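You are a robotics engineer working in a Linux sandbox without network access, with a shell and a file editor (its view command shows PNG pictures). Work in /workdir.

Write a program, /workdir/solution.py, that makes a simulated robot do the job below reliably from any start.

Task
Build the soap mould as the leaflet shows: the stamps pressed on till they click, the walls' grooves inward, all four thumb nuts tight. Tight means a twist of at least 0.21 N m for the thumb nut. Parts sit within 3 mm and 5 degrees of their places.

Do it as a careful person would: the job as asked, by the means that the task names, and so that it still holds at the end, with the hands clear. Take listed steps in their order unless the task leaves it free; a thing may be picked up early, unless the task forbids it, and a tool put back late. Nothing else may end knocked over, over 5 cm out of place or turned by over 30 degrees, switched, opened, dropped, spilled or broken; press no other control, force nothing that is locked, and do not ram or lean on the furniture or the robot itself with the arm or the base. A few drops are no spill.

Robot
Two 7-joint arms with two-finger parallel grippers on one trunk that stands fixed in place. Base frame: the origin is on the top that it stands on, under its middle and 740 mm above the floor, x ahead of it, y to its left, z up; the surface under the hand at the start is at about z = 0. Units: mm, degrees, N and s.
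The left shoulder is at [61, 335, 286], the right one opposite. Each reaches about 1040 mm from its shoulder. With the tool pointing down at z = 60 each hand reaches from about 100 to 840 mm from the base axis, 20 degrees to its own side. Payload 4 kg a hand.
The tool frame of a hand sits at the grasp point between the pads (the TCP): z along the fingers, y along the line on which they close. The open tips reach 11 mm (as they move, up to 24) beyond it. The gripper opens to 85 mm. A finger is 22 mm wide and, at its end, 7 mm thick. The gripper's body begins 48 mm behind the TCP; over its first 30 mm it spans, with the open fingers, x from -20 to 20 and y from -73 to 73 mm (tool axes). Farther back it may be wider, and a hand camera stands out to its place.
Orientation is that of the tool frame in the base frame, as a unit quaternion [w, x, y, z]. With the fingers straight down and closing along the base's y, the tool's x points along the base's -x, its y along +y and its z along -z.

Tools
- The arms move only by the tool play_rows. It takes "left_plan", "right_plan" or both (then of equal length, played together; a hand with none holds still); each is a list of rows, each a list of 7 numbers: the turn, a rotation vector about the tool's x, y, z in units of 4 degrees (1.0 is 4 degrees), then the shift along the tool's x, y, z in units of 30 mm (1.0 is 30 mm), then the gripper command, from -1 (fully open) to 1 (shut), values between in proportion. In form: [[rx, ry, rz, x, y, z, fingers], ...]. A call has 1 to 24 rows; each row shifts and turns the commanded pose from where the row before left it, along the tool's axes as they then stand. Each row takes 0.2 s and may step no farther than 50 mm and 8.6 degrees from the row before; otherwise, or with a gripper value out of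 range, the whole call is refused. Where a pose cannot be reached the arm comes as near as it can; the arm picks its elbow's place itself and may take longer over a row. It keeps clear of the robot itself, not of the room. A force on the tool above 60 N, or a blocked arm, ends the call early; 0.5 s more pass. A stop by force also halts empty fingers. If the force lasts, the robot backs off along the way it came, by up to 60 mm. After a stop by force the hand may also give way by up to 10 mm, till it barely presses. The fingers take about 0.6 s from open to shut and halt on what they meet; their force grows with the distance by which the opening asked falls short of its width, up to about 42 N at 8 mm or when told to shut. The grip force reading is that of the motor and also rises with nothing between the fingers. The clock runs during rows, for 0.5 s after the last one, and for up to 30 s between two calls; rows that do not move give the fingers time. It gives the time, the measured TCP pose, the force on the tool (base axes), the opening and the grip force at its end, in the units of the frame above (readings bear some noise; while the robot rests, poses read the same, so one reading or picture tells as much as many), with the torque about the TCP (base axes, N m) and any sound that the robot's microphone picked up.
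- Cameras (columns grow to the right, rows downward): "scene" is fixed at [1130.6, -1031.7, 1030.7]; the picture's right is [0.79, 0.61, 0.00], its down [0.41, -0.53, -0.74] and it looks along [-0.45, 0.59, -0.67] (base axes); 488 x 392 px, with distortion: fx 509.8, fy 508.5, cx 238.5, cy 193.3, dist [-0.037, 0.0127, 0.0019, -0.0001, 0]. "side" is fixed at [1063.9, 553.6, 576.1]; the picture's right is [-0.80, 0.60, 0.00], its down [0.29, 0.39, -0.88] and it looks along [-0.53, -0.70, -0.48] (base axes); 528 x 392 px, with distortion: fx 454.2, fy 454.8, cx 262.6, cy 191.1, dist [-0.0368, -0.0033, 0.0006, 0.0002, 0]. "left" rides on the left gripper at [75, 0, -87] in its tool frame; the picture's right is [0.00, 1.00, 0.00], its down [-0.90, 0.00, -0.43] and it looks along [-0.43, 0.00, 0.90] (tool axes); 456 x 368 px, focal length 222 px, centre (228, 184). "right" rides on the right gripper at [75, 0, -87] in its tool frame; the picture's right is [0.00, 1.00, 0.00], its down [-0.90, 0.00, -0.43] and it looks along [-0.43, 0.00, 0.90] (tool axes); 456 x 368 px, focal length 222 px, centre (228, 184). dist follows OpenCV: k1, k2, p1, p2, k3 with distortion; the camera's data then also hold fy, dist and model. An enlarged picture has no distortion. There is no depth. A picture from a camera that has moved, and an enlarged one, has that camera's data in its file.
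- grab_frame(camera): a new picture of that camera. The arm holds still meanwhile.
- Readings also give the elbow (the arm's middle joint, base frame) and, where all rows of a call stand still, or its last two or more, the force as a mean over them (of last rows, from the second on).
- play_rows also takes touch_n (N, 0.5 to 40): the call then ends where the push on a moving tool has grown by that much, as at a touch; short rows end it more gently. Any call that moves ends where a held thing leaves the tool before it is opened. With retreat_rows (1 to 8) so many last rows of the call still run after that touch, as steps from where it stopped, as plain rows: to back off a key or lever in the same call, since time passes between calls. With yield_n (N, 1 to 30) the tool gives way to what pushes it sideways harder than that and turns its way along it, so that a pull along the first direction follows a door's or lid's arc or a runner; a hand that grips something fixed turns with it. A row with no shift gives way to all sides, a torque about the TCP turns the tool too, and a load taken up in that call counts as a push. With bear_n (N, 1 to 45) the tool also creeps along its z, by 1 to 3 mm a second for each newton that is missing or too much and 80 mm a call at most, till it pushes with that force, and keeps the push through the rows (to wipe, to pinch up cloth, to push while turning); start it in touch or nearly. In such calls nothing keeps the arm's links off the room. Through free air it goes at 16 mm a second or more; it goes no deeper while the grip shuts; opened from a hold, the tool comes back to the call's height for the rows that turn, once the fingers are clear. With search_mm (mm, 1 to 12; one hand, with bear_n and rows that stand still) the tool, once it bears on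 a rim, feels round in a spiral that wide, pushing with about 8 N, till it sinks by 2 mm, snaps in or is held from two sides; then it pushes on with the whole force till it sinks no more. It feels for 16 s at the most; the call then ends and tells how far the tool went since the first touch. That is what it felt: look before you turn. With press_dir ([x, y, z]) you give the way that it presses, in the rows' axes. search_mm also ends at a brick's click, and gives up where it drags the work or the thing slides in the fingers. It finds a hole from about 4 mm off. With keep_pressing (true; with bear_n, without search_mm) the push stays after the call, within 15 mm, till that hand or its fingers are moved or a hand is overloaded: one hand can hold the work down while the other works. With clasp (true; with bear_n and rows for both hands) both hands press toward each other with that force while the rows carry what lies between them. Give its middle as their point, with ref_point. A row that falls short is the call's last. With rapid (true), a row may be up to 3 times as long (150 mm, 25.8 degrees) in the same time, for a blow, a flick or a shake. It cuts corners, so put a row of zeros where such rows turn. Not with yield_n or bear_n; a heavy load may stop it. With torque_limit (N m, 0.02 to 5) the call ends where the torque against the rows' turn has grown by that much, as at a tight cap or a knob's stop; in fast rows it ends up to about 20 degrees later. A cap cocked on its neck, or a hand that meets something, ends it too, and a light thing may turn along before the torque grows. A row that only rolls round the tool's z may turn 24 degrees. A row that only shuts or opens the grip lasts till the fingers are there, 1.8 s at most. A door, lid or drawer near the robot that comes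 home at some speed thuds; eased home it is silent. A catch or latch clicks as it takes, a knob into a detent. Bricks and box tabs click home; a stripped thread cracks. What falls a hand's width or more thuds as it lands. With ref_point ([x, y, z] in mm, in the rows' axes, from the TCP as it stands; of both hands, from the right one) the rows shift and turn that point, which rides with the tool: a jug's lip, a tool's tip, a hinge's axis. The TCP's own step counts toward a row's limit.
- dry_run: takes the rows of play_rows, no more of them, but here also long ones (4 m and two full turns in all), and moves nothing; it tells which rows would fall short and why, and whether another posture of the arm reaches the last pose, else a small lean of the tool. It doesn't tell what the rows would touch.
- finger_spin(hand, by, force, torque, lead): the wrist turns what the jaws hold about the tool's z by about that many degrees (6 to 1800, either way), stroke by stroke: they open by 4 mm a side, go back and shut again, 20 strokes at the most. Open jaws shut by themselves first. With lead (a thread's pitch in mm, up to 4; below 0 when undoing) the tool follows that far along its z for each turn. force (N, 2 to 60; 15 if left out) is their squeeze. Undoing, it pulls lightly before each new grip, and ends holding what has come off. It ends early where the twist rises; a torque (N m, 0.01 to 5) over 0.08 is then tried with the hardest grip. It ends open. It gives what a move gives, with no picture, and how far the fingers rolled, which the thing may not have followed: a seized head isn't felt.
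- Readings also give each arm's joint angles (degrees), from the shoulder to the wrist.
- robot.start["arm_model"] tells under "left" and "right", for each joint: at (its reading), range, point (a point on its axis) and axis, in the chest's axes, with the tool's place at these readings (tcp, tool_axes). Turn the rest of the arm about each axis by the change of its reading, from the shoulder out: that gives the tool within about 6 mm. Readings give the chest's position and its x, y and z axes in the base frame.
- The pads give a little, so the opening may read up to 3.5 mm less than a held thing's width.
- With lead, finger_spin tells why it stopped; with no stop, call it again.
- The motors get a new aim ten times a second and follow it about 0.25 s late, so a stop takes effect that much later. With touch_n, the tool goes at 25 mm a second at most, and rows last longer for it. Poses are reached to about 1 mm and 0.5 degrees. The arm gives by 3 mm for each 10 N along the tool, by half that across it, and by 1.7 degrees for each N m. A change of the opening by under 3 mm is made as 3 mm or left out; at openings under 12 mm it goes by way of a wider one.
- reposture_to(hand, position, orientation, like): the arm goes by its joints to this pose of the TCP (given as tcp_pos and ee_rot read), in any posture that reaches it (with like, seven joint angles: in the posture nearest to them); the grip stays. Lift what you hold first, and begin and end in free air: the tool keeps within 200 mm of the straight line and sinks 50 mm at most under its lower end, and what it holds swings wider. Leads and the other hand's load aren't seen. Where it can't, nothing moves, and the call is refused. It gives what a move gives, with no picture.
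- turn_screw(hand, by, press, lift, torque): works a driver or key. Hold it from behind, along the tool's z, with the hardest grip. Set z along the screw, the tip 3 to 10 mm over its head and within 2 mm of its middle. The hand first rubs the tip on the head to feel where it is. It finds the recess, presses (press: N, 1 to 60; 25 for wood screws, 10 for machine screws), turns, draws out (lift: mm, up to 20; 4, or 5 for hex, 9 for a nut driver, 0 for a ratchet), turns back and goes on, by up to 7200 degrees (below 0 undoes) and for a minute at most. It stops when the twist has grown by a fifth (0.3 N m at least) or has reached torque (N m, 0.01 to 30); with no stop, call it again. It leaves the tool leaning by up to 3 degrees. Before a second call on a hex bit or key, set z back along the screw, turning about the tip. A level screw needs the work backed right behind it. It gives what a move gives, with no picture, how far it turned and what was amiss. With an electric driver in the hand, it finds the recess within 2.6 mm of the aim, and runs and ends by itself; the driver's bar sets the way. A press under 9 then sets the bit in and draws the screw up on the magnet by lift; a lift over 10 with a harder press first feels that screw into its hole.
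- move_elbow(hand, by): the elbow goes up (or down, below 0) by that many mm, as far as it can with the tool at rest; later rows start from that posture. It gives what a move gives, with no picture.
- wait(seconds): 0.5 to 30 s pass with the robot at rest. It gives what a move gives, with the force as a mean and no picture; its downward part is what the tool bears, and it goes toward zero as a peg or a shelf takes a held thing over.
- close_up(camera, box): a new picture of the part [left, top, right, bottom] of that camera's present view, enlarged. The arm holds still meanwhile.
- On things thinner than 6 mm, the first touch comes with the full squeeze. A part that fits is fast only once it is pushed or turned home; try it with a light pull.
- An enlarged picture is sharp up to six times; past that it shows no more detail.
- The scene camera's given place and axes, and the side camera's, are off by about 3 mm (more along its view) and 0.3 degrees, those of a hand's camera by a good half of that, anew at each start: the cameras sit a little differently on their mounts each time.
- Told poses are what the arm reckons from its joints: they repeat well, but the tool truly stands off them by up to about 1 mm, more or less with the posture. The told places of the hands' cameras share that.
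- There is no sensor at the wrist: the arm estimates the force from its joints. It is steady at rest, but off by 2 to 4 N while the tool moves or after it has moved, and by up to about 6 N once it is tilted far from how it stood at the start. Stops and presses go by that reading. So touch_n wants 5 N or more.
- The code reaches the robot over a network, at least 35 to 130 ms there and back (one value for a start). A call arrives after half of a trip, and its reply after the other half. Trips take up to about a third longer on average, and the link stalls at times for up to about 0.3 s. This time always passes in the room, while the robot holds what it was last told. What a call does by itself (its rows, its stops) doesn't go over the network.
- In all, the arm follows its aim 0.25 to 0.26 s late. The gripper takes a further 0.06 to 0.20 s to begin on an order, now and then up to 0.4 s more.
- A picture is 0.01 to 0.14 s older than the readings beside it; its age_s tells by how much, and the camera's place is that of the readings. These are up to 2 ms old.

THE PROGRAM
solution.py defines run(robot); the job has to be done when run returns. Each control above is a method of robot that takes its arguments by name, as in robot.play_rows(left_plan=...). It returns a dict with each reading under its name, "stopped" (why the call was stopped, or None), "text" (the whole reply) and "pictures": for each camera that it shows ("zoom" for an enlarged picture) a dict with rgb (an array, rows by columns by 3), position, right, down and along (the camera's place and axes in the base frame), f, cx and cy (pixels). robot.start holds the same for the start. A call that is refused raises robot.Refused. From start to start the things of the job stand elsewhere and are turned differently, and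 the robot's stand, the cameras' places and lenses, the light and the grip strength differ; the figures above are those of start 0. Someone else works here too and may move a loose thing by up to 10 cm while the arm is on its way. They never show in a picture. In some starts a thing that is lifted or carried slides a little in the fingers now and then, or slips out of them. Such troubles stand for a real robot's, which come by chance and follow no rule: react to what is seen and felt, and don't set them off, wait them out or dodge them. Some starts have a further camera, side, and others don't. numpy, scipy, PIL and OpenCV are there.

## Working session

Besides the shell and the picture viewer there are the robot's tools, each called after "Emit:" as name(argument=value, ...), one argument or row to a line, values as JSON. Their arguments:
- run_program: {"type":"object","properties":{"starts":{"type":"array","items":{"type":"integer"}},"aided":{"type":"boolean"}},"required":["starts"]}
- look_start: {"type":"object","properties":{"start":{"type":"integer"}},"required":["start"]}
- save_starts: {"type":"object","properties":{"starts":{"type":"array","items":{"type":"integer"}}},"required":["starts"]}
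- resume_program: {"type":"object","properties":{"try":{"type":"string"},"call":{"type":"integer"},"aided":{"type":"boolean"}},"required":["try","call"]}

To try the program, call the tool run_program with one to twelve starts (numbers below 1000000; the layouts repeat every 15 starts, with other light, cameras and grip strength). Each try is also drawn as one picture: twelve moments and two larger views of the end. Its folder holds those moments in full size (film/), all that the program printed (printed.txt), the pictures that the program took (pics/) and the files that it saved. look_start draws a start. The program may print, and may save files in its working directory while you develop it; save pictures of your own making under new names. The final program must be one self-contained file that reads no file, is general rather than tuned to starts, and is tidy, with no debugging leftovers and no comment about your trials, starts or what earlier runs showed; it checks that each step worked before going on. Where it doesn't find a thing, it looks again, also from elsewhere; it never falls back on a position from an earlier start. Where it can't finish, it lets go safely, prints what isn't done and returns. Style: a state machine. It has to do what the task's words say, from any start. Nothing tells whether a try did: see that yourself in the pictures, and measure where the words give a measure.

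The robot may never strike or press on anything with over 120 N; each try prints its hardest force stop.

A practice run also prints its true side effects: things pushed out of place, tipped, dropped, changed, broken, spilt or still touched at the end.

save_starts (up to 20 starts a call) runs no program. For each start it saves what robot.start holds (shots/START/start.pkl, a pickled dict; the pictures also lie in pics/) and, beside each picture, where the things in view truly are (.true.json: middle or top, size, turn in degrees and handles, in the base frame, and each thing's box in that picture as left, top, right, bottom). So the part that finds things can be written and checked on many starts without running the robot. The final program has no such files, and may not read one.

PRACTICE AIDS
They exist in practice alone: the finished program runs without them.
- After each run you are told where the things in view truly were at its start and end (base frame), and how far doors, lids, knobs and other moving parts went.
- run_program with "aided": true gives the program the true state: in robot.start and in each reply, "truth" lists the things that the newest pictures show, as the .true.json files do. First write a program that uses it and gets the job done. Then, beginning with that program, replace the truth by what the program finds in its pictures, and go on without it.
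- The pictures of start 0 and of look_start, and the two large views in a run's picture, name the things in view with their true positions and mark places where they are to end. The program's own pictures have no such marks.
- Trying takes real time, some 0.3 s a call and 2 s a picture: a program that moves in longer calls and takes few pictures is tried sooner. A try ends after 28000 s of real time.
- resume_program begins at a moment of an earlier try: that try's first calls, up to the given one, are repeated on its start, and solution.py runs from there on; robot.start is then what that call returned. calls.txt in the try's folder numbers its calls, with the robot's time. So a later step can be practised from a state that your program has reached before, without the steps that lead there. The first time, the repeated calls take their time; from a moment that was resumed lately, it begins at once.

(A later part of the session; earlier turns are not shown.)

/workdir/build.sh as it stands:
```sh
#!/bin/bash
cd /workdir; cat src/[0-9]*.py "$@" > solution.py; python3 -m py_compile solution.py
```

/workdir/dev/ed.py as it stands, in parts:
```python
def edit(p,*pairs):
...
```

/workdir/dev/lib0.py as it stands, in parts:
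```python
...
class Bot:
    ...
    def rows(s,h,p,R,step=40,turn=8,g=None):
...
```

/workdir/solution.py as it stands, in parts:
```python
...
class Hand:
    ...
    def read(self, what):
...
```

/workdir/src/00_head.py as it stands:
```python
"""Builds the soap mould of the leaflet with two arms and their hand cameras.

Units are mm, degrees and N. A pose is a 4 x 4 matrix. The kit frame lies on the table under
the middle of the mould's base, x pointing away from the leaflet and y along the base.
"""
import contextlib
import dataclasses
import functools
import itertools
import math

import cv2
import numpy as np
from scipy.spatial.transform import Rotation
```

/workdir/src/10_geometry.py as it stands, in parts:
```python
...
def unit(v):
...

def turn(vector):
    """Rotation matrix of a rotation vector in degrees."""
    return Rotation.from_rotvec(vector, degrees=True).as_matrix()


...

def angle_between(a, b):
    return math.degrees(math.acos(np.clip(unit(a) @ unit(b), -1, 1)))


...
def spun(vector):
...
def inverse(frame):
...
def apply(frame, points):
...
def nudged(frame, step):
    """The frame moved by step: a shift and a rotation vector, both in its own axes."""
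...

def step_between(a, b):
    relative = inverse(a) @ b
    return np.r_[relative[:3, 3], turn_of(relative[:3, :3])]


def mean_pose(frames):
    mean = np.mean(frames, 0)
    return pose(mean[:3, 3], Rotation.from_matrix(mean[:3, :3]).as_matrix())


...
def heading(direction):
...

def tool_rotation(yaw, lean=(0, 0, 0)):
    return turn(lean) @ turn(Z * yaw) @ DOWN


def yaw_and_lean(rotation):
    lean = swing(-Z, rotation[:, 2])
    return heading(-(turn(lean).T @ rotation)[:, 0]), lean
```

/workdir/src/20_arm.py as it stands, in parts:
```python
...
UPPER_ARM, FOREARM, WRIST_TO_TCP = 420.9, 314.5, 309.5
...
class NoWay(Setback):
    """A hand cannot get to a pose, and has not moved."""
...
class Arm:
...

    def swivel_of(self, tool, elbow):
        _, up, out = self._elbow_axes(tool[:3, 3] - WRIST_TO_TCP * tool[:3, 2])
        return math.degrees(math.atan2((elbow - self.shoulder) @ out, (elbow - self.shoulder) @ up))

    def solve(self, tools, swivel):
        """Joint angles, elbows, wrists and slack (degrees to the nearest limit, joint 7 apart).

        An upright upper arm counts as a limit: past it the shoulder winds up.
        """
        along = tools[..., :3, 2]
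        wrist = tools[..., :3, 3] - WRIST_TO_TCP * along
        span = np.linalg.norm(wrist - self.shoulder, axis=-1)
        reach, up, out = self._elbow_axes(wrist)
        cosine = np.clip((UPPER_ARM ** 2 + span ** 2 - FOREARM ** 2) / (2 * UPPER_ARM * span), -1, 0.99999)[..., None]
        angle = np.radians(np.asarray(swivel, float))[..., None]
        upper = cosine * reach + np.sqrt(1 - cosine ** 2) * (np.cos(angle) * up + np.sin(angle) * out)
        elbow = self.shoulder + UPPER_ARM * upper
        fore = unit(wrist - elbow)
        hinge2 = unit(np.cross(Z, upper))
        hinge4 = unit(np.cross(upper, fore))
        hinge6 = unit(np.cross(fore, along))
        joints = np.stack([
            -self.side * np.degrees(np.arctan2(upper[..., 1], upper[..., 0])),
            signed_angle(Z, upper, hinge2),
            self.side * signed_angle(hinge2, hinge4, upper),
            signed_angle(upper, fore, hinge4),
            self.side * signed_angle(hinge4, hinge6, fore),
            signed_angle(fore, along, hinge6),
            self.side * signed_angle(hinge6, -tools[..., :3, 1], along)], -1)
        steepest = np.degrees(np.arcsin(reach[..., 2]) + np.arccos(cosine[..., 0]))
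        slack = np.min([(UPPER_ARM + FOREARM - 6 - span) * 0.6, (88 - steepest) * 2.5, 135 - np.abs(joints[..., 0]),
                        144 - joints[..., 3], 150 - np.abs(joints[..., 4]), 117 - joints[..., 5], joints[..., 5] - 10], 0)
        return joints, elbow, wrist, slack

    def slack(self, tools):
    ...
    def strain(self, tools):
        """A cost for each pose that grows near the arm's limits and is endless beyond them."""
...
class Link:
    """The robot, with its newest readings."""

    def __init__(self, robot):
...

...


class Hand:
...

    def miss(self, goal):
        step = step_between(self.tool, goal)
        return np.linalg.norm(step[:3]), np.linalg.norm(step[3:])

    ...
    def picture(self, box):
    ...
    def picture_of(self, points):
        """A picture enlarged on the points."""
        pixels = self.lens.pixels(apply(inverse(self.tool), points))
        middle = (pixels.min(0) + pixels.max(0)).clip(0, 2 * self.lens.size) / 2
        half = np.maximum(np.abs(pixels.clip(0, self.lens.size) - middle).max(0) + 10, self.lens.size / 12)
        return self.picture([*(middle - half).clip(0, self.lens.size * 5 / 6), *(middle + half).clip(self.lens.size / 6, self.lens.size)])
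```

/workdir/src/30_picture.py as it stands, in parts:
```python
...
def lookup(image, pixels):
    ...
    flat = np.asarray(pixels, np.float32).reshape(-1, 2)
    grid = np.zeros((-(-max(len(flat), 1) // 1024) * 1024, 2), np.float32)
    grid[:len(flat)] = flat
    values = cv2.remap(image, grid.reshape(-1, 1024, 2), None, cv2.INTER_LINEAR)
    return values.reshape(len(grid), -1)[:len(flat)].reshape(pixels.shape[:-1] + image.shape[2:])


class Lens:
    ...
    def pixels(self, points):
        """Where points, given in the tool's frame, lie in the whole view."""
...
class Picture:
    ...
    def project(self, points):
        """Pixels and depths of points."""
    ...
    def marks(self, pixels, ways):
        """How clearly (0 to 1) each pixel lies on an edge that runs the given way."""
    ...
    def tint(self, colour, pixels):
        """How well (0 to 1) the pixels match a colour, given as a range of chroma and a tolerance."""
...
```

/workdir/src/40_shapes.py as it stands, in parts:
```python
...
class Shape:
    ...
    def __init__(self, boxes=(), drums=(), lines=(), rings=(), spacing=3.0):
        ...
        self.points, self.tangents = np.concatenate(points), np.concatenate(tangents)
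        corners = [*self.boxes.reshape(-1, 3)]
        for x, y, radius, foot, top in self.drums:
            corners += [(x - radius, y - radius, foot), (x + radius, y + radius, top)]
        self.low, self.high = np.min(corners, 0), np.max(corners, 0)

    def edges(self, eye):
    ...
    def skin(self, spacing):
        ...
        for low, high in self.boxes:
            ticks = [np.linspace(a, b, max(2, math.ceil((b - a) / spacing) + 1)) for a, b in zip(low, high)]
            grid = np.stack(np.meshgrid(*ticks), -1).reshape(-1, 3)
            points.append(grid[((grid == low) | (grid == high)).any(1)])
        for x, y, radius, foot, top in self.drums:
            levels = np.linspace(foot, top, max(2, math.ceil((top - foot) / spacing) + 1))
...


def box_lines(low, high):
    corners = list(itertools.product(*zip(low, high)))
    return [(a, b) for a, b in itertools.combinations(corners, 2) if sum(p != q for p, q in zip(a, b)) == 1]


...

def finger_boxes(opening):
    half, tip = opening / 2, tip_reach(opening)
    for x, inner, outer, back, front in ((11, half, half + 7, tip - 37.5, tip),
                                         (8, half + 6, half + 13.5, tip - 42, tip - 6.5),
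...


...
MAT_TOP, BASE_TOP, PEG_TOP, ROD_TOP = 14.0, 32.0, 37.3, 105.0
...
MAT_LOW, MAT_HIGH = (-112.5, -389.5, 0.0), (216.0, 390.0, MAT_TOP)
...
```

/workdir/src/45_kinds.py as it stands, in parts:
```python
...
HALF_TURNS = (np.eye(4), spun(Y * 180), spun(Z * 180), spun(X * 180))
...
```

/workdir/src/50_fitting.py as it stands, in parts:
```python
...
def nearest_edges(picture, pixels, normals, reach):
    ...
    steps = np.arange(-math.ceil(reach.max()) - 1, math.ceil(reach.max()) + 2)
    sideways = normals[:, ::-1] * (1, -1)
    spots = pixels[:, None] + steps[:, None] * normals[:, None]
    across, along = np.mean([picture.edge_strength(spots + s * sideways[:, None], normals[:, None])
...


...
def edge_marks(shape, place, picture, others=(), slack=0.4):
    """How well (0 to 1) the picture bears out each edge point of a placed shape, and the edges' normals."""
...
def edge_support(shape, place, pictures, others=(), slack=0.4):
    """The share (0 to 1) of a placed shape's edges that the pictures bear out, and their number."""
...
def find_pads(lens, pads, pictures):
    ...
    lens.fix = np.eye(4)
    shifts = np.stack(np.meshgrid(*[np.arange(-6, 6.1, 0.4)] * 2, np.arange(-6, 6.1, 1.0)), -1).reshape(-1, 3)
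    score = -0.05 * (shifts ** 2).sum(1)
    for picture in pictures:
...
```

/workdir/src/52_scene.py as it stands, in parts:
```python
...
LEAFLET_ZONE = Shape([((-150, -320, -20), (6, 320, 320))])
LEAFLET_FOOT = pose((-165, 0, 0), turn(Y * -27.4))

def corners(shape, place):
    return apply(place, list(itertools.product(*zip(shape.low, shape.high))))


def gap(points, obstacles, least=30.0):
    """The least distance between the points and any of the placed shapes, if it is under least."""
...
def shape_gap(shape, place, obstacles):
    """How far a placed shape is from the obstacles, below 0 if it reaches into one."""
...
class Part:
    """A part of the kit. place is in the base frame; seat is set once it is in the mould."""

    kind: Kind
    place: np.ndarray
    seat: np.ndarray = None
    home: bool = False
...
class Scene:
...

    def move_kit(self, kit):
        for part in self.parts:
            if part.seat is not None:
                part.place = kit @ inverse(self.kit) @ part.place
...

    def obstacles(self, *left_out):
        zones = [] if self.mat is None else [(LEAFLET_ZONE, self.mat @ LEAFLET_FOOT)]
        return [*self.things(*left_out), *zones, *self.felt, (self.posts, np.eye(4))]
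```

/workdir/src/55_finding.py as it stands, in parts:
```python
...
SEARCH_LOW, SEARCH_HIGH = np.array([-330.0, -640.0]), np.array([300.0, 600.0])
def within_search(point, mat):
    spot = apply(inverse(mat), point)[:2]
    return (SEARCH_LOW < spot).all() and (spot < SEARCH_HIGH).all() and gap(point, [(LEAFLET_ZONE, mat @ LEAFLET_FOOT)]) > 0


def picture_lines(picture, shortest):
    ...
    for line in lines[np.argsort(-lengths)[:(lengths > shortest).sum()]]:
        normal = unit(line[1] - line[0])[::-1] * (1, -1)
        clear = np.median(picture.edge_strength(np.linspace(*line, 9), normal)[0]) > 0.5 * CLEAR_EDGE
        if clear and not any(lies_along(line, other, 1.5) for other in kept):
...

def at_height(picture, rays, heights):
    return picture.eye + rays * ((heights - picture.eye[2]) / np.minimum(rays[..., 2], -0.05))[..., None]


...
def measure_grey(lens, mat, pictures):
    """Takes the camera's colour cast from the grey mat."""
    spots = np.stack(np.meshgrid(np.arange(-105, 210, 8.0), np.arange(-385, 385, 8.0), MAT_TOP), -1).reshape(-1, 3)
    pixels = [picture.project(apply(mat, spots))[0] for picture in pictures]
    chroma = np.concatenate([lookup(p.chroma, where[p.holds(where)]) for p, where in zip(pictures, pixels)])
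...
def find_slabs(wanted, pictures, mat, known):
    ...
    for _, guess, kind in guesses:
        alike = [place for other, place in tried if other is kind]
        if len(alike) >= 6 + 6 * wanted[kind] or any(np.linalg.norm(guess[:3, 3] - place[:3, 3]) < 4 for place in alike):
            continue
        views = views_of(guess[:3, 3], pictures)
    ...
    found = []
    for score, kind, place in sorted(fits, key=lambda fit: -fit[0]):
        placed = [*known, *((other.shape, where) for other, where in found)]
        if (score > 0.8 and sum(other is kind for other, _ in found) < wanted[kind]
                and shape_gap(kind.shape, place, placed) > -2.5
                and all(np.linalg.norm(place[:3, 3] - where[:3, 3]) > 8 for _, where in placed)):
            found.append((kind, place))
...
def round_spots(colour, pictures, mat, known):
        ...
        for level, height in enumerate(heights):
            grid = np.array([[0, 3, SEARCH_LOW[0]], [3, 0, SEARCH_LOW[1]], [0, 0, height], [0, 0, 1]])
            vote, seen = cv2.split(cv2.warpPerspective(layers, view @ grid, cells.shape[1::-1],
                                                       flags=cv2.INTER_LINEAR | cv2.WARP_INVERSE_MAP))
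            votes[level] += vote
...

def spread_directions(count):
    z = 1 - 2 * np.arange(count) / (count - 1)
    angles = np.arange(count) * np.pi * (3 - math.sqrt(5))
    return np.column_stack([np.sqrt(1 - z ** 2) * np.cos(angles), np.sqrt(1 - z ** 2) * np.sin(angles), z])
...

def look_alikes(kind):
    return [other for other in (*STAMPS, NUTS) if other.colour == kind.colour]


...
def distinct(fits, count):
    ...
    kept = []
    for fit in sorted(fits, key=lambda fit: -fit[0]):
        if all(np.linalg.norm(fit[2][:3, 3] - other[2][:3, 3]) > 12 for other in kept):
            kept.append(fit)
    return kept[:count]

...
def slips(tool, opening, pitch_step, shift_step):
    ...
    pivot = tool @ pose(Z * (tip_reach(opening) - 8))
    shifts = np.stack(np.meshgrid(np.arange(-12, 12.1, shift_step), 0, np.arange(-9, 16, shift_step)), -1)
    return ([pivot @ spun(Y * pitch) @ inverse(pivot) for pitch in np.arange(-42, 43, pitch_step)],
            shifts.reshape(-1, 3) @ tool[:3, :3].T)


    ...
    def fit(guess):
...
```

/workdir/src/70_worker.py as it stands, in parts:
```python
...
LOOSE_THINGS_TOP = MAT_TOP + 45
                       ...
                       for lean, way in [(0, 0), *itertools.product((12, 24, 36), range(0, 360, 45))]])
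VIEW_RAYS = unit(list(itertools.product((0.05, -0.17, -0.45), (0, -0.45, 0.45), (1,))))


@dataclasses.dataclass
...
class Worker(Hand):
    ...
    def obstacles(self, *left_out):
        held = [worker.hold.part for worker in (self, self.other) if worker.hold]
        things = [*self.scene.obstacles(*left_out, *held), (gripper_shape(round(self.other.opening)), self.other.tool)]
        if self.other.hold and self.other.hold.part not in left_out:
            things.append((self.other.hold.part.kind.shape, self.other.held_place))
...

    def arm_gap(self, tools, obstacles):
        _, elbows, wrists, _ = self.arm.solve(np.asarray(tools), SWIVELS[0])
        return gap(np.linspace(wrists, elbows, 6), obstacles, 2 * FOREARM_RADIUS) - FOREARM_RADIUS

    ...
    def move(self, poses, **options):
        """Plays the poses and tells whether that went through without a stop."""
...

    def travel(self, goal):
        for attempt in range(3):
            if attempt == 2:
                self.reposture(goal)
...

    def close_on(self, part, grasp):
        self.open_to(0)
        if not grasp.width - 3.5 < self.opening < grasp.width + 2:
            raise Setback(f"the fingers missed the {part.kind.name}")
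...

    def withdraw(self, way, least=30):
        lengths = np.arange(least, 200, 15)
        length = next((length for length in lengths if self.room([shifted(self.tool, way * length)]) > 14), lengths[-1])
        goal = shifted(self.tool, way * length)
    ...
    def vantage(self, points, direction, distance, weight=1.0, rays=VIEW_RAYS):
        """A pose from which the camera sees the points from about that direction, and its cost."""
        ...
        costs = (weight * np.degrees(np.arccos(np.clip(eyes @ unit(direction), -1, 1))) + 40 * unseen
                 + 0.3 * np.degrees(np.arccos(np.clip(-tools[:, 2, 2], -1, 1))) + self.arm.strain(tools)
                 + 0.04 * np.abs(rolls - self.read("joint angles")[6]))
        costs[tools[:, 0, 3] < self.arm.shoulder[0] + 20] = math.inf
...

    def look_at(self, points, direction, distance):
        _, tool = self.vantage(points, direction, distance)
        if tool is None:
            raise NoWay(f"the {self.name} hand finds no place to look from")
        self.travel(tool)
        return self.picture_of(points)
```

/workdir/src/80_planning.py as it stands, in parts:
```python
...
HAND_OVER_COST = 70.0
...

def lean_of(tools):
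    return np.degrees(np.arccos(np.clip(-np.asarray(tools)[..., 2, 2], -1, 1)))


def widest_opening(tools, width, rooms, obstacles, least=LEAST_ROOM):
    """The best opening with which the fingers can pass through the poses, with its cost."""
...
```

View /workdir/runs/024_start66/film.png

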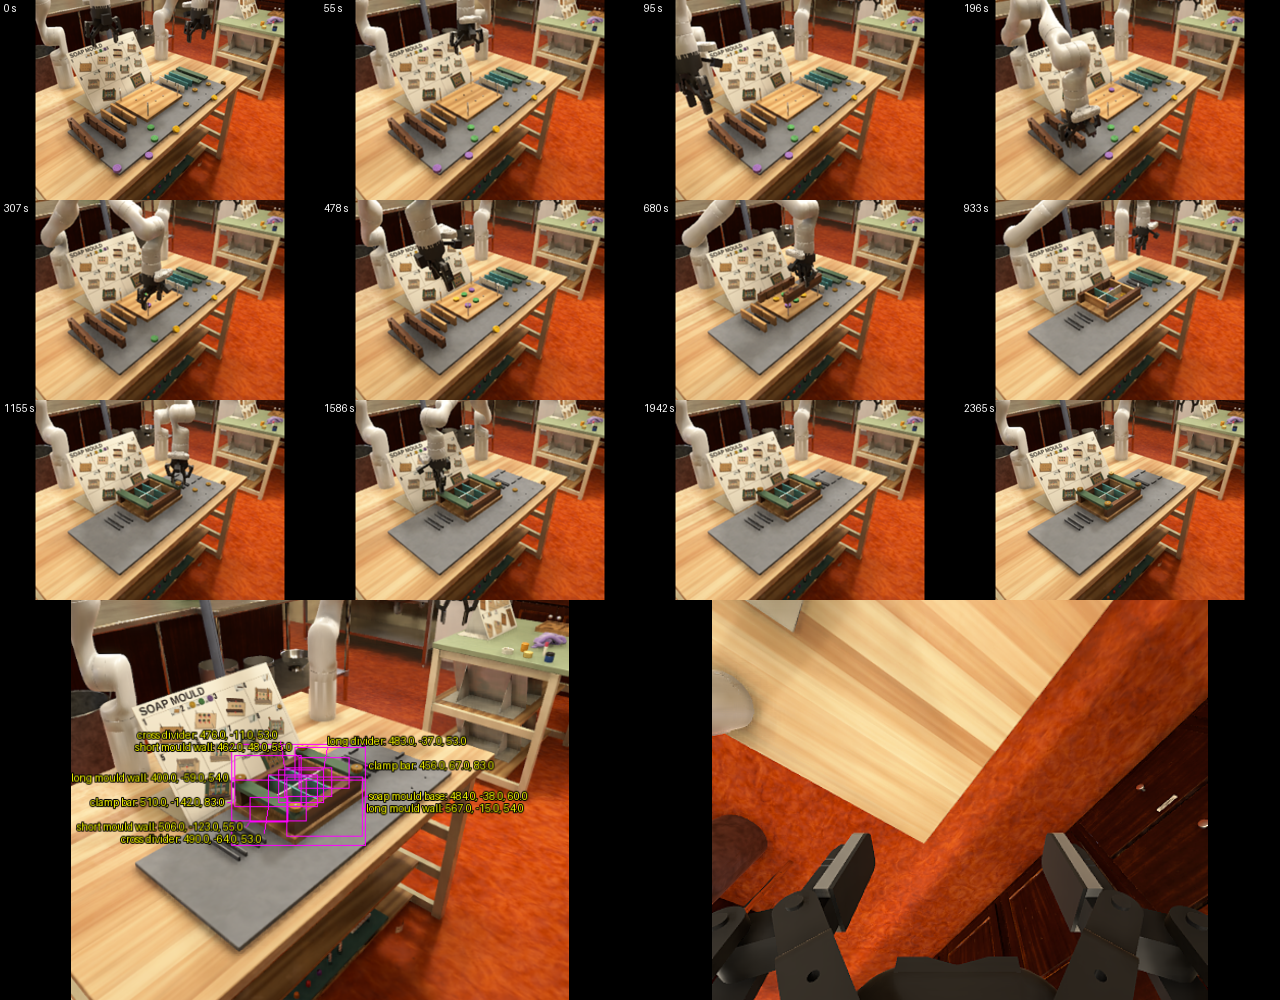

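```bash
cd /workdir; cp -r src /workdir/dev/src_run024; awk 'length>120{print FILENAME": "FNR": "length": "$0}' src/*.py; cat dev/ed.py; cat > dev/unused.py <<'E'
import ast,collections,re,sys
src=open('/workdir/solution.py').read(); t=ast.parse(src)
names=collections.Counter(re.findall(r'[A-Za-z_]\w*',src))
for n in ast.walk(t):
    if isinstance(n,(ast.FunctionDef,ast.ClassDef)) and names[n.name]<2: print('unused def',n.name)
    if isinstance(n,ast.Name) and isinstance(n.ctx,ast.Store) and names[n.id]<2: print('unused name',n.id,n.lineno)
    if isinstance(n,ast.Attribute) and isinstance(n.ctx,ast.Store) and names[n.attr]<2: print('unused attr',n.attr,n.lineno)
for f in ast.walk(t):
    if isinstance(f,ast.FunctionDef):
        loads={n.id for n in ast.walk(f) if isinstance(n,ast.Name) and isinstance(n.ctx,ast.Load)}
        for n in ast.walk(f):
            if isinstance(n,ast.Name) and isinstance(n.ctx,ast.Store) and n.id not in loads and n.id!='_': print('unused local',f.name,n.id)
        for a in f.args.args:
            if a.arg not in loads and a.arg!='self': print('unused arg',f.name,a.arg)
print('no doc:',[f.name for f in ast.walk(t) if isinstance(f,ast.FunctionDef) and not ast.get_docstring(f) and f.end_lineno-f.lineno>3])
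print('long:',[(f.name,f.end_lineno-f.lineno) for f in ast.walk(t) if isinstance(f,ast.FunctionDef) and f.end_lineno-f.lineno>28])
E
./build.sh; python3 dev/unused.py
```

```text
src/20_arm.py: 65: 122:                         144 - joints[..., 3], 150 - np.abs(joints[..., 4]), 117 - joints[..., 5], joints[..., 5] - 10], 0)
src/20_arm.py: 193: 138:         return self.picture([*(middle - half).clip(0, self.lens.size * 5 / 6), *(middle + half).clip(self.lens.size / 6, self.lens.size)])
src/30_picture.py: 109: 122:         uu, uv, vv = ((a * b).sum(2) for a, b in itertools.combinations_with_replacement((self.slope_u, self.slope_v), 2))
src/50_fitting.py: 90: 121:     marks = np.concatenate([np.zeros(0)] + [edge_marks(shape, place, picture, others, slack)[0] for picture in pictures])
src/55_finding.py: 9: 124:     return (SEARCH_LOW < spot).all() and (spot < SEARCH_HIGH).all() and gap(point, [(LEAFLET_ZONE, mat @ LEAFLET_FOOT)]) > 0
src/55_finding.py: 32: 125:     return 0 < shares.mean() < length and np.linalg.norm(line - other[0] - shares[:, None] * along, axis=1).max() < tolerance
src/55_finding.py: 116: 123:             beside = np.linspace(*line, 9) + np.array([-2.5, 2.5])[:, None, None] * unit(line[1] - line[0])[::-1] * (1, -1)
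src/55_finding.py: 160: 131:     tints = sum(p.tint(kind.colour, p.project(middles[:, None] + np.linspace(a - b, b - a, 5) * 0.4)[0]).mean(1) for p in pictures)
src/55_finding.py: 176: 122:         fits = [(edge_support(kind.shape, place @ flip, pictures, others, slack)[0], place @ flip) for flip in HALF_TURNS]
src/55_finding.py: 212: 121:         if len(alike) >= 6 + 6 * wanted[kind] or any(np.linalg.norm(guess[:3, 3] - place[:3, 3]) < 4 for place in alike):
src/55_finding.py: 276: 134:     shifts = np.stack(np.meshgrid(*[np.arange(-reach, reach + 1, 1.5)] * 2, np.arange(-3 - reach, reach + 4, 2.0)), -1).reshape(-1, 3)
src/55_finding.py: 286: 123:             marks += (picture.marks(pixels + move, ahead - pixels) + 0.5 * picture.tint(kind.colour, within + move)).sum(1)
src/70_worker.py: 56: 122:         return min(gap(points, obstacles), self.arm_gap(tools, obstacles), points[..., 2].min() - wary * LOOSE_THINGS_TOP)
src/70_worker.py: 132: 125:             self.move([nudged(goal, np.array([1, 1, 0.3, 0.2, 0.2, 0.4]) * size) for size in (1.5, -1.2, 0.8, -0.5, 0.2, 0)])
src/80_planning.py: 114: 131:     costs += [grasp.cost + HAND_OVER_COST * (not grasp.can_seat) + 10 * (worker is not workers[0]) for worker, _, grasp in options]
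src/90_job.py: 157: 122:             score, part.kind, place = fit_round(look_alikes(part.kind), part.place[:3, 3], pictures, others, [part.place])
src/90_job.py: 224: 124:             worker.hold.grasp = Grasp(inverse(place if kind.is_round else expected) @ picture.tool, worker.hold.grasp.width)
src/90_job.py: 402: 121:             reply = self.link.call("finger_spin", hand=worker.name, by=1800, force=30, torque=NUT_TORQUE, lead=NUT_PITCH)
def edit(p,*pairs):
    p='/workdir/'+p; s=open(p).read()
    for a,b in pairs:
        assert a in s,(p,a)
        s=s.replace(a,b)
    open(p,'w').write(s)
def swap(p,a,b,new):
    """replace the text from a up to (not including) b"""
    p='/workdir/'+p; s=open(p).read(); i=s.index(a); j=s.index(b,i) if b else len(s)
    open(p,'w').write(s[:i]+new+s[j:])
no doc: ['pose', 'finger_boxes', 'slab_grasps', 'call', '__init__', '__init__', '__init__', '__init__', '__init__', 'move_kit', 'refined', 'obstacles', 'travel', 'close_on', 'withdraw', 'look_at', 'onward_cost', 'surcharge', 'surcharge', '__init__', 'run', 'calibrate', 'find_kit_again', 'take', 'done']
long: [('round_spots', 35), ('plan_pick', 35), ('hand_over', 30)]
```

```bash
cd /workdir; ls -t v | tail -40 | tr '\n' ' '; ls v | grep -i leaf
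```

```text
a.png m.png sv.png b.png 
```

```bash
cd /workdir; ls runs | head -20 | tr '\n' ' '; for d in runs/00[1-4]*; do echo $d; ls $d | head -20 | tr '\n' ' '; echo; done; ls shots/0 shots/0/pics
```

```text
003_start14 004_start14 005_start0 005_start1 005_start11 005_start3 005_start5 005_start6 005_start8 005_start9 006_start5 007_start14 008_start0 008_start12 008_start13 008_start7 008_start8 008_start9 009_start14 010_start14 runs/003_start14
calls.txt film.png printed.txt solution.py 
runs/004_start14
a0.pkl a1.pkl a10.pkl a11.pkl a12.pkl a2.pkl a3.pkl a4.pkl a5.pkl a6.pkl a7.pkl a8.pkl a9.pkl calls.txt film.png printed.txt solution.py 
shots/0:
pics
start.pkl

shots/0/pics:
000_left.json
000_left.png
000_left.true.json
000_right.json
000_right.png
000_right.true.json
000_scene.json
000_scene.png
000_scene.true.json
000_side.json
000_side.png
000_side.true.json
```

```bash
cd /workdir; tail -30 runs/003_start14/solution.py | cut -c1-200; echo ----; tail -25 runs/005_start0/solution.py | cut -c1-200; ls runs/005_start0; cat dev/pm.py
```

```text
import numpy as np, pickle
from PIL import Image
def run(robot):
    print([m for m in dir(robot) if not m.startswith('_')])
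    r=robot.play_rows(left_plan=[[0,0,0,0,1,-1,-1]]*5,right_plan=[[0,0,0,0,-1,-1,-1]]*5)
    print(r['text'], r.keys(), list(r['pictures']))
    print(r.get('truth'))
    for b in ([30,60,210,220],[30,70,130,160],[100,60,190,140],[50,140,140,225],[130,110,210,190]):
        r=robot.close_up(camera='scene',box=b)
        print(r['text'], {k:(v if k!='rgb' else v.shape) for k,v in r['pictures']['zoom'].items()})
----
        d=q@[-.43,0,.903]; u=228+222.5*q[1]/d; v=184+222.5*(q@[-.903,0,-.43])/d
        w,hh=228/z,184/z
        u=np.clip(u,w,456-w); v=np.clip(v,hh,368-hh)
        return s.zoom(h,[u-w,v-hh,u+w,v+hh],tag)
def run(robot):
    b=Bot(robot)
    base=[t for t in robot.start['truth'] if 'base' in t['name']][0]
    c=np.array(base['centre']); yaw=base['yaw']-90
    F=lambda x,y,z: c*[1,1,0]+Rz(yaw)@np.array([x,y,z],float)
    b.move('left',b.pose('left')[0]*[1,1,0]+[0,0,420],DOWN)
    b.move('right',b.pose('right')[0]*[1,1,0]+[0,0,420],DOWN)
    b.move('left',[450,300,420],DOWN)
    b.move('right',[480,-300,420],DOWN)
    b.pic('left','sl'); b.pic('right','sr')
    sc=robot.start['pictures']['scene']
    q=F(-215,0,150)-sc['position']; d=q@sc['along']
    u=sc['cx']+sc['f']*(q@sc['right'])/d; v=sc['cy']+sc['f']*(q@sc['down'])/d
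    w=sc['f']*230/d
    H,W=sc['rgb'].shape[:2]
    b.zoom('scene',[max(0,u-w),max(0,v-w*.8),min(W,u+w),min(H,v+w*.8)],'leaf')
    b.move('left',F(150,200,330),DOWN)
    b.zoom_at('left',F(190,220,20),1.6,'n0')
    b.zoom_at('left',F(190,50,20),2.5,'n1')
    b.zoom_at('left',F(190,200,20),2.5,'n2')
    b.zoom_at('left',F(190,350,20),2.5,'n3')
calls.txt
film.png
leaf.pkl
n0.pkl
n1.pkl
n2.pkl
n3.pkl
printed.txt
sl.pkl
solution.py
sr.pkl
import sys,pickle
sys.path.insert(0,'/workdir')
from mont import mont
fs=sys.argv[4:]
mont([pickle.load(open(f,'rb'))['rgb'] for f in fs],sys.argv[1],int(sys.argv[2]),float(sys.argv[3]),[f[-26:-4] for f in fs])
```

```bash
cd /workdir; tail -16 runs/004_start14/solution.py | cut -c1-200; python3 dev/pm.py v/a.png 3 1.0 runs/004_start14/a{0,1,2,3,4,5}.pkl
```

```text
    b.move('right',[450,-330,220],DOWN)
    b.pic('right','a3')
    b.zoom_at('right',[460,-370,50],4,'a4')
    b.zoom_at('right',[400,-270,50],3,'a5')
    b.zoom_at('right',[505,-307,20],6,'a6')
    b.zoom_at('right',[587,-428,20],6,'a7')
    b.move('right',[450,-400,300],DOWN)
    b.move('left',[500,200,220],DOWN)
    b.pic('left','a8')
    b.zoom_at('left',[431,99,35],2.5,'a9')
    b.zoom_at('left',[520,240,35],4,'a10')
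    b.move('left',[650,120,200],DOWN)
    b.pic('left','a11')
    for g in (0,0.5,0.8,1): b.grip('left',g)
    b.pic('left','a12')
    print(b.last['text'])
```

View /workdir/v/a.png

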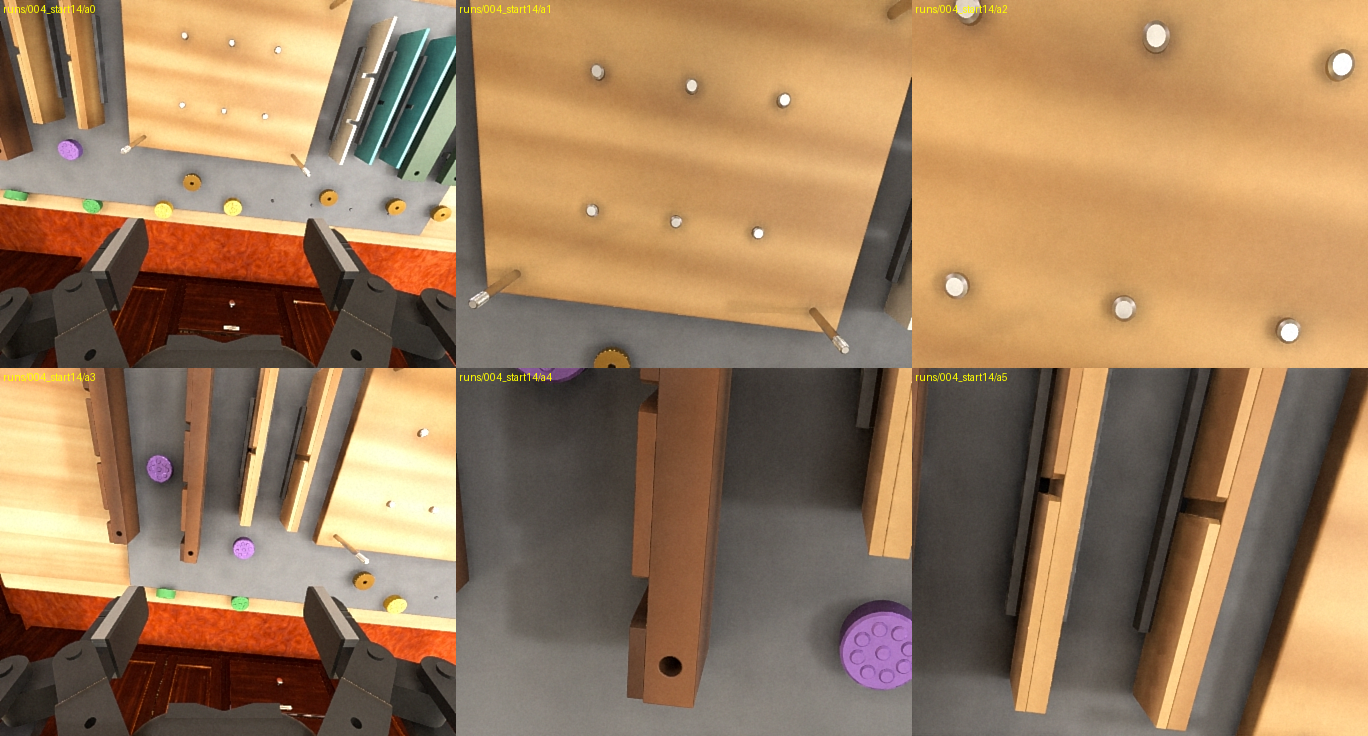

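```bash
cd /workdir; python3 dev/pm.py v/a.png 2 1.7 runs/005_start{0,6}/leaf.pkl
```

```text
(no output)
```

View /workdir/v/a.png

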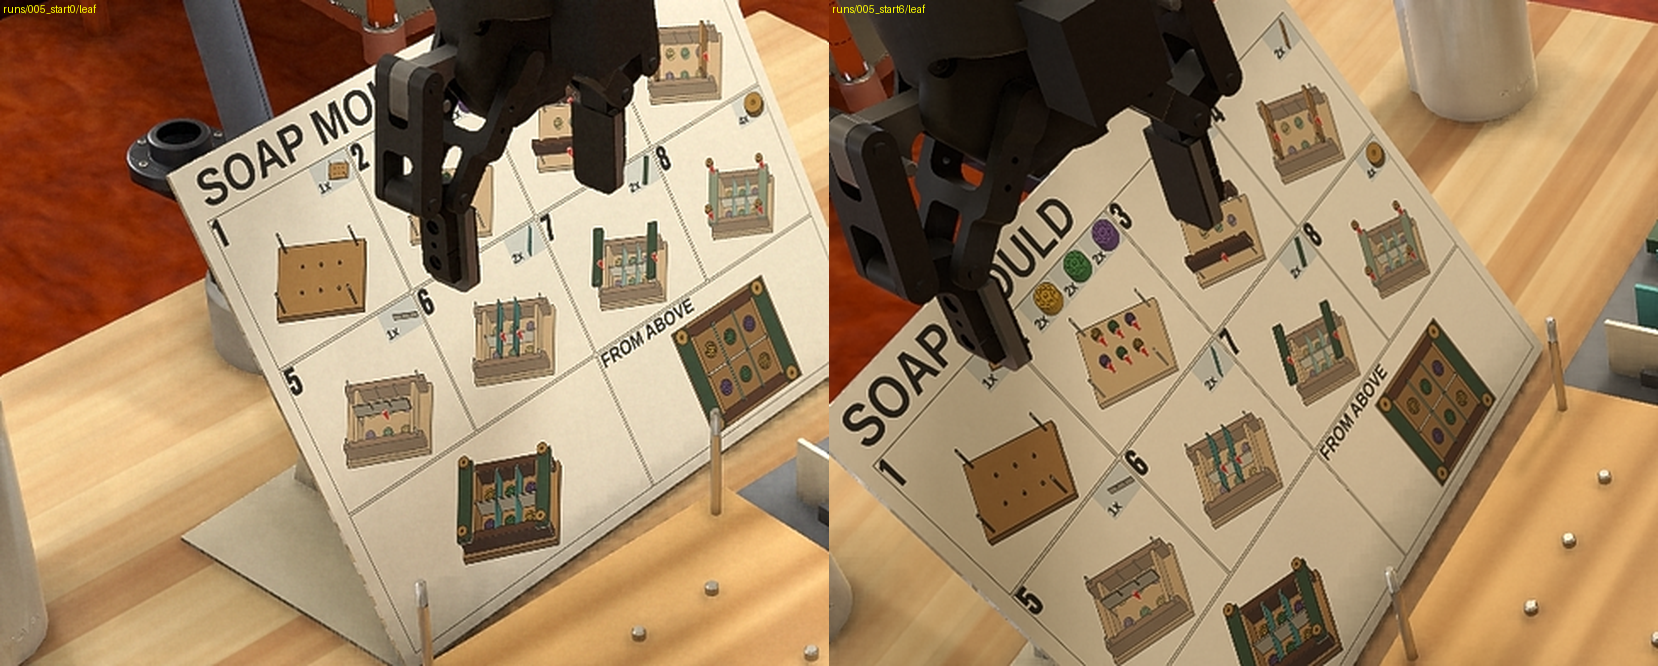

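```bash
cd /workdir; cat > /tmp/t1.py <<'E'
from dev.ed import *
open('/workdir/src/00_head.py','w').write('''"""Builds the soap mould of the leaflet with two arms and their hand cameras.

The parts are found by fitting their edges to pictures. Grasps and ways are planned among the things found.
Job, at the end of the file, is the state machine.

Units are mm, degrees and N. A pose is a 4 x 4 matrix. The kit frame lies on the table under
the middle of the mould's base, x pointing away from the leaflet and y along the base.
Walls, dividers and bars are called slabs here, and stamps and nuts round parts.
"""
import contextlib
import dataclasses
import functools
import itertools
import math

import cv2
import numpy as np
from scipy.spatial.transform import Rotation
''')
edit('src/10_geometry.py',
('''def turn(vector):''','''def grid(*ticks):
    """All points that have one of the ticks on each axis, as rows."""
    return np.stack(np.meshgrid(*ticks), -1).reshape(-1, len(ticks))


def turn(vector):'''),
('''def angle_between(a, b):''','''def quarter_turned(directions):
    """Directions in a picture, turned by a right angle."""
    return directions[..., ::-1] * (1, -1)


def angle_between(a, b):'''),
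('''def tool_rotation(yaw, lean=(0, 0, 0)):
''','''def tool_rotation(yaw, lean=(0, 0, 0)):
    """The tool pointing down, turned about the upright by yaw and then by the rotation vector lean."""
'''),
('''    return heading(-(turn(lean).T @ rotation)[:, 0]), lean

''','''    return heading(-(turn(lean).T @ rotation)[:, 0]), lean


def lean_of(tools):
    """How far each tool leans from straight down."""
    return np.degrees(np.arccos(np.clip(-np.asarray(tools)[..., 2, 2], -1, 1)))

'''))
edit('src/80_planning.py',('''def lean_of(tools):
    return np.degrees(np.arccos(np.clip(-np.asarray(tools)[..., 2, 2], -1, 1)))


''',''))
edit('src/20_arm.py',
('''        slack = np.min([(UPPER_ARM + FOREARM - 6 - span) * 0.6, (88 - steepest) * 2.5, 135 - np.abs(joints[..., 0]),
                        144 - joints[..., 3], 150 - np.abs(joints[..., 4]), 117 - joints[..., 5], joints[..., 5] - 10], 0)
''','''        slack = np.min([(UPPER_ARM + FOREARM - 6 - span) * 0.6, (88 - steepest) * 2.5,
                        135 - np.abs(joints[..., 0]), 144 - joints[..., 3], 150 - np.abs(joints[..., 4]),
                        117 - joints[..., 5], joints[..., 5] - 10], 0)
'''),
('''        pixels = self.lens.pixels(apply(inverse(self.tool), points))
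        middle = (pixels.min(0) + pixels.max(0)).clip(0, 2 * self.lens.size) / 2
        half = np.maximum(np.abs(pixels.clip(0, self.lens.size) - middle).max(0) + 10, self.lens.size / 12)
        return self.picture([*(middle - half).clip(0, self.lens.size * 5 / 6), *(middle + half).clip(self.lens.size / 6, self.lens.size)])
''','''        pixels, size = self.lens.pixels(apply(inverse(self.tool), points)), self.lens.size
        middle = (pixels.min(0) + pixels.max(0)).clip(0, 2 * size) / 2
        half = np.maximum(np.abs(pixels.clip(0, size) - middle).max(0) + 10, size / 12)
        return self.picture([*(middle - half).clip(0, size * 5 / 6), *(middle + half).clip(size / 6, size)])
'''),
('''    def miss(self, goal):
''','''    def miss(self, goal):
        """How far the tool is from the goal, in mm and in degrees."""
'''),
('''    def swivel_of(self, tool, elbow):
''','''    def swivel_of(self, tool, elbow):
        """How far the elbow is turned outward about the line from the shoulder to the wrist."""
'''),
('''    """The robot, with its newest readings."""''','''    """The robot, with its newest readings and the sounds that it has heard."""'''))
edit('src/30_picture.py',
('''    grid = np.zeros((-(-max(len(flat), 1) // 1024) * 1024, 2), np.float32)
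    grid[:len(flat)] = flat
    values = cv2.remap(image, grid.reshape(-1, 1024, 2), None, cv2.INTER_LINEAR)
    return values.reshape(len(grid), -1)''','''    padded = np.zeros((math.ceil(max(len(flat), 1) / 1024) * 1024, 2), np.float32)
    padded[:len(flat)] = flat
    values = cv2.remap(image, padded.reshape(-1, 1024, 2), None, cv2.INTER_LINEAR)
    return values.reshape(len(padded), -1)'''),
('''        uu, uv, vv = ((a * b).sum(2) for a, b in itertools.combinations_with_replacement((self.slope_u, self.slope_v), 2))
''','''        u, v = self.slope_u, self.slope_v
        uu, uv, vv = (u * u).sum(2), (u * v).sum(2), (v * v).sum(2)
'''))
edit('src/40_shapes.py',
('''        corners = [*self.boxes.reshape(-1, 3)]
        for x, y, radius, foot, top in self.drums:
            corners += [(x - radius, y - radius, foot), (x + radius, y + radius, top)]
        self.low, self.high = np.min(corners, 0), np.max(corners, 0)
''','''        bounds = [*self.boxes.reshape(-1, 3)]
        for x, y, radius, foot, top in self.drums:
            bounds += [(x - radius, y - radius, foot), (x + radius, y + radius, top)]
        self.low, self.high = np.min(bounds, 0), np.max(bounds, 0)
'''),
('''            ticks = [np.linspace(a, b, max(2, math.ceil((b - a) / spacing) + 1)) for a, b in zip(low, high)]
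            grid = np.stack(np.meshgrid(*ticks), -1).reshape(-1, 3)
            points.append(grid[((grid == low) | (grid == high)).any(1)])
''','''            block = grid(*(np.linspace(a, b, max(2, math.ceil((b - a) / spacing) + 1)) for a, b in zip(low, high)))
            points.append(block[((block == low) | (block == high)).any(1)])
'''),
('''def box_lines(low, high):
    corners = list(itertools.product(*zip(low, high)))
    return [(a, b) for a, b in itertools.combinations(corners, 2) if sum(p != q for p, q in zip(a, b)) == 1]
''','''def box_corners(low, high):
    return list(itertools.product(*zip(low, high)))


def corners(shape, place):
    """The corners of the box round a placed shape."""
    return apply(place, box_corners(shape.low, shape.high))


def box_lines(low, high):
    return [(a, b) for a, b in itertools.combinations(box_corners(low, high), 2) if np.not_equal(a, b).sum() == 1]
'''),
('''def finger_boxes(opening):
''','''def finger_boxes(opening):
    """Boxes round both fingers in the tool's frame, from the pads back to the knuckles."""
'''))
edit('src/50_fitting.py',
('''    sideways = normals[:, ::-1] * (1, -1)
''','''    sideways = quarter_turned(normals)
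'''),
('''    marks = np.concatenate([np.zeros(0)] + [edge_marks(shape, place, picture, others, slack)[0] for picture in pictures])
''','''    marks = np.concatenate([[], *(edge_marks(shape, place, picture, others, slack)[0] for picture in pictures)])
'''),
('''    shifts = np.stack(np.meshgrid(*[np.arange(-6, 6.1, 0.4)] * 2, np.arange(-6, 6.1, 1.0)), -1).reshape(-1, 3)
''','''    shifts = grid(*(np.arange(-6, 6.1, step) for step in (0.4, 0.4, 1.0)))
'''))
edit('src/52_scene.py',
('''def corners(shape, place):
    return apply(place, list(itertools.product(*zip(shape.low, shape.high))))


''',''),
('''    """A part of the kit. place is in the base frame; seat is set once it is in the mould."""
''','''    """A part of the kit.

    place is in the base frame. seat is set once the part is in the mould, and home once it is found fast there.
    """
'''),
('''    def move_kit(self, kit):
''','''    def move_kit(self, kit):
        """Takes a new pose for the base, and moves what is on it along."""
'''),
('''    def obstacles(self, *left_out):
''','''    def obstacles(self, *left_out):
        """The things, and whatever else a hand has to keep out of."""
'''))
edit('src/55_finding.py',
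('''    spot = apply(inverse(mat), point)[:2]
    return (SEARCH_LOW < spot).all() and (spot < SEARCH_HIGH).all() and gap(point, [(LEAFLET_ZONE, mat @ LEAFLET_FOOT)]) > 0
''','''    """Whether a point lies on or round the mat, and not on the leaflet with its drawings of the parts."""
    spot = apply(inverse(mat), point)
    return ((SEARCH_LOW < spot[:2]) & (spot[:2] < SEARCH_HIGH)).all() and gap(spot, [(LEAFLET_ZONE, LEAFLET_FOOT)]) > 0
'''),
('''        normal = unit(line[1] - line[0])[::-1] * (1, -1)
''','''        normal = quarter_turned(unit(line[1] - line[0]))
'''),
('''    return 0 < shares.mean() < length and np.linalg.norm(line - other[0] - shares[:, None] * along, axis=1).max() < tolerance
''','''    apart = np.linalg.norm(line - other[0] - shares[:, None] * along, axis=1)
    return 0 < shares.mean() < length and apart.max() < tolerance
'''),
('''def at_height(picture, rays, heights):
''','''def at_height(picture, rays, heights):
    """Where rays of a picture come down to the heights."""
'''),
('''    spots = np.stack(np.meshgrid(np.arange(-105, 210, 8.0), np.arange(-385, 385, 8.0), MAT_TOP), -1).reshape(-1, 3)
''','''    spots = grid(*(np.arange(low + 6, high - 6, 8.0) for low, high in zip(MAT_LOW[:2], MAT_HIGH)), MAT_TOP)
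'''),
('''            beside = np.linspace(*line, 9) + np.array([-2.5, 2.5])[:, None, None] * unit(line[1] - line[0])[::-1] * (1, -1)
''','''            normal = quarter_turned(unit(line[1] - line[0]))
            beside = np.array([np.linspace(*line, 9) + side * normal for side in (-2.5, 2.5)])
'''),
('''    tints = sum(p.tint(kind.colour, p.project(middles[:, None] + np.linspace(a - b, b - a, 5) * 0.4)[0]).mean(1) for p in pictures)
''','''    spines = middles[:, None] + 0.4 * np.linspace(a - b, b - a, 5)
    tints = sum(p.tint(kind.colour, p.project(spines)[0]).mean(1) for p in pictures)
'''),
('''        fits = [(edge_support(kind.shape, place @ flip, pictures, others, slack)[0], place @ flip) for flip in HALF_TURNS]
''','''        fits = [(edge_support(kind.shape, way, pictures, others, slack)[0], way) for way in place @ HALF_TURNS]
'''),
('''        alike = [place for other, place in tried if other is kind]
        if len(alike) >= 6 + 6 * wanted[kind] or any(np.linalg.norm(guess[:3, 3] - place[:3, 3]) < 4 for place in alike):
''','''        alike = [place for other, place in tried if other is kind]
        if len(alike) >= 6 + 6 * wanted[kind] or any(distance_between(guess, place) < 4 for place in alike):
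'''),
('''all(np.linalg.norm(place[:3, 3] - where[:3, 3]) > 8 for _, where in placed)''','''all(distance_between(place, where) > 8 for _, where in placed)'''),
('''            grid = np.array([[0, 3, SEARCH_LOW[0]], [3, 0, SEARCH_LOW[1]], [0, 0, height], [0, 0, 1]])
            vote, seen = cv2.split(cv2.warpPerspective(layers, view @ grid, cells.shape[1::-1],
''','''            plane = np.array([[0, 3, SEARCH_LOW[0]], [3, 0, SEARCH_LOW[1]], [0, 0, height], [0, 0, 1]])
            vote, seen = cv2.split(cv2.warpPerspective(layers, view @ plane, cells.shape[1::-1],
'''),
('''def spread_directions(count):
''','''def spread_directions(count):
    """Directions evenly spread over the sphere."""
'''),
('''    shifts = np.stack(np.meshgrid(*[np.arange(-reach, reach + 1, 1.5)] * 2, np.arange(-3 - reach, reach + 4, 2.0)), -1).reshape(-1, 3)
''','''    shifts = grid(*[np.arange(-reach, reach + 1, 1.5)] * 2, np.arange(-3 - reach, reach + 4, 2.0))
'''),
('''            marks += (picture.marks(pixels + move, ahead - pixels) + 0.5 * picture.tint(kind.colour, within + move)).sum(1)
''','''            marks += picture.marks(pixels + move, ahead - pixels).sum(1)
            marks += 0.5 * picture.tint(kind.colour, within + move).sum(1)
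'''),
('''def look_alikes(kind):
''','''def look_alikes(kind):
    """The round kinds that have this one's colour."""
'''),
('''    for fit in sorted(fits, key=lambda fit: -fit[0]):
        if all(np.linalg.norm(fit[2][:3, 3] - other[2][:3, 3]) > 12 for other in kept):
            kept.append(fit)
''','''    for score, kind, place in sorted(fits, key=lambda fit: -fit[0]):
        if all(distance_between(place, where) > 12 and shape_gap(kind.shape, place, [(other.shape, where)]) > -3.5
               for _, other, where in kept):
            kept.append((score, kind, place))
'''),
('''    shifts = np.stack(np.meshgrid(np.arange(-12, 12.1, shift_step), 0, np.arange(-9, 16, shift_step)), -1)
    return ([pivot @ spun(Y * pitch) @ inverse(pivot) for pitch in np.arange(-42, 43, pitch_step)],
            shifts.reshape(-1, 3) @ tool[:3, :3].T)
''','''    turns = [pivot @ spun(Y * pitch) @ inverse(pivot) for pitch in np.arange(-42, 43, pitch_step)]
    return turns, grid(np.arange(-12, 12.1, shift_step), 0, np.arange(-9, 16, shift_step)) @ tool[:3, :3].T
'''))
edit('src/10_geometry.py',('''def mean_pose(frames):''','''def distance_between(a, b):
    return np.linalg.norm(a[:3, 3] - b[:3, 3])


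def mean_pose(frames):'''),
('''def step_between(a, b):
''','''def step_between(a, b):
    """The step that nudges frame a to frame b."""
'''))
edit('src/70_worker.py',
('''        return min(gap(points, obstacles), self.arm_gap(tools, obstacles), points[..., 2].min() - wary * LOOSE_THINGS_TOP)

    def check_grip(self):
        if self.hold and self.opening < max(self.hold.grasp.width - 5, 1.5):
''','''        height = points[..., 2].min() - wary * LOOSE_THINGS_TOP
        return min(gap(points, obstacles), self.arm_gap(tools, obstacles), height)

    def check_grip(self):
        if self.hold and self.opening < max(self.hold.grasp.width - 5, 1.5):
'''),
('''    def obstacles(self, *left_out):
''','''    def obstacles(self):
        """What this hand has to keep clear of, the other hand and its load included."""
'''),
('''self.scene.obstacles(*left_out, *held)''','''self.scene.obstacles(*held)'''),
('''        if self.other.hold and self.other.hold.part not in left_out:''','''        if self.other.hold:'''),
('''    def arm_gap(self, tools, obstacles):
''','''    def arm_gap(self, tools, obstacles):
        """How near the forearm comes to the obstacles in any of the poses."""
'''),
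('''    def travel(self, goal):
''','''    def travel(self, goal):
        """Goes to the goal by a clear way, and checks that it got there."""
'''),
('''            self.move([nudged(goal, np.array([1, 1, 0.3, 0.2, 0.2, 0.4]) * size) for size in (1.5, -1.2, 0.8, -0.5, 0.2, 0)])
''','''            self.move([nudged(goal, step) for step in SETTLING_STEPS])
'''),
('''VIEW_RAYS = ''','''SETTLING_STEPS = np.outer((1.5, -1.2, 0.8, -0.5, 0.2, 0), (1, 1, 0.3, 0.2, 0.2, 0.4))
VIEW_RAYS = '''),
('''    def close_on(self, part, grasp):
''','''    def close_on(self, part, grasp):
        """Shuts the fingers, and checks by their opening that they hold the part."""
'''),
('''    def withdraw(self, way, least=30):
''','''    def withdraw(self, way, least=30):
        """Goes slowly along a way till the hand and what it holds are in free air."""
'''),
('''0.3 * np.degrees(np.arccos(np.clip(-tools[:, 2, 2], -1, 1))) + self.arm.strain(tools)
                 + 0.04 *''','''0.3 * lean_of(tools) + self.arm.strain(tools) + 0.04 *'''),
('''    def look_at(self, points, direction, distance):
        _, tool = self.vantage(points, direction, distance)
        if tool is None:
            raise NoWay(f"the {self.name} hand finds no place to look from")
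        self.travel(tool)
        return self.picture_of(points)
''','''    def go_to_vantage(self, *view):
        _, tool = self.vantage(*view)
        if tool is None:
            raise NoWay(f"the {self.name} hand finds no place to look from")
        self.travel(tool)

    def look_at(self, points, direction, distance):
        self.go_to_vantage(points, direction, distance)
        return self.picture_of(points)
'''))
edit('src/70_worker.py',('''SETTLING_STEPS = np.outer((1.5, -1.2, 0.8, -0.5, 0.2, 0), (1, 1, 0.3, 0.2, 0.2, 0.4))
VIEW_RAYS = unit(list(itertools.product((0.05, -0.17, -0.45), (0, -0.45, 0.45), (1,))))
''','''VIEW_RAYS = unit(list(itertools.product((0.05, -0.17, -0.45), (0, -0.45, 0.45), (1,))))
SETTLING_STEPS = np.outer((1.5, -1.2, 0.8, -0.5, 0.2, 0), (1, 1, 0.3, 0.2, 0.2, 0.4))
'''))
edit('src/80_planning.py',
('''    costs += [grasp.cost + HAND_OVER_COST * (not grasp.can_seat) + 10 * (worker is not workers[0]) for worker, _, grasp in options]
''','''    costs += [grasp.cost + HAND_OVER_COST * (not grasp.can_seat) + 10 * (worker is not workers[0])
              for worker, _, grasp in options]
'''))
E
python3 /tmp/t1.py 2>&1 | tail -3 || true; cd /workdir && PYTHONPATH=/workdir python3 -c "print('ok')"
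```

```text
ok
```

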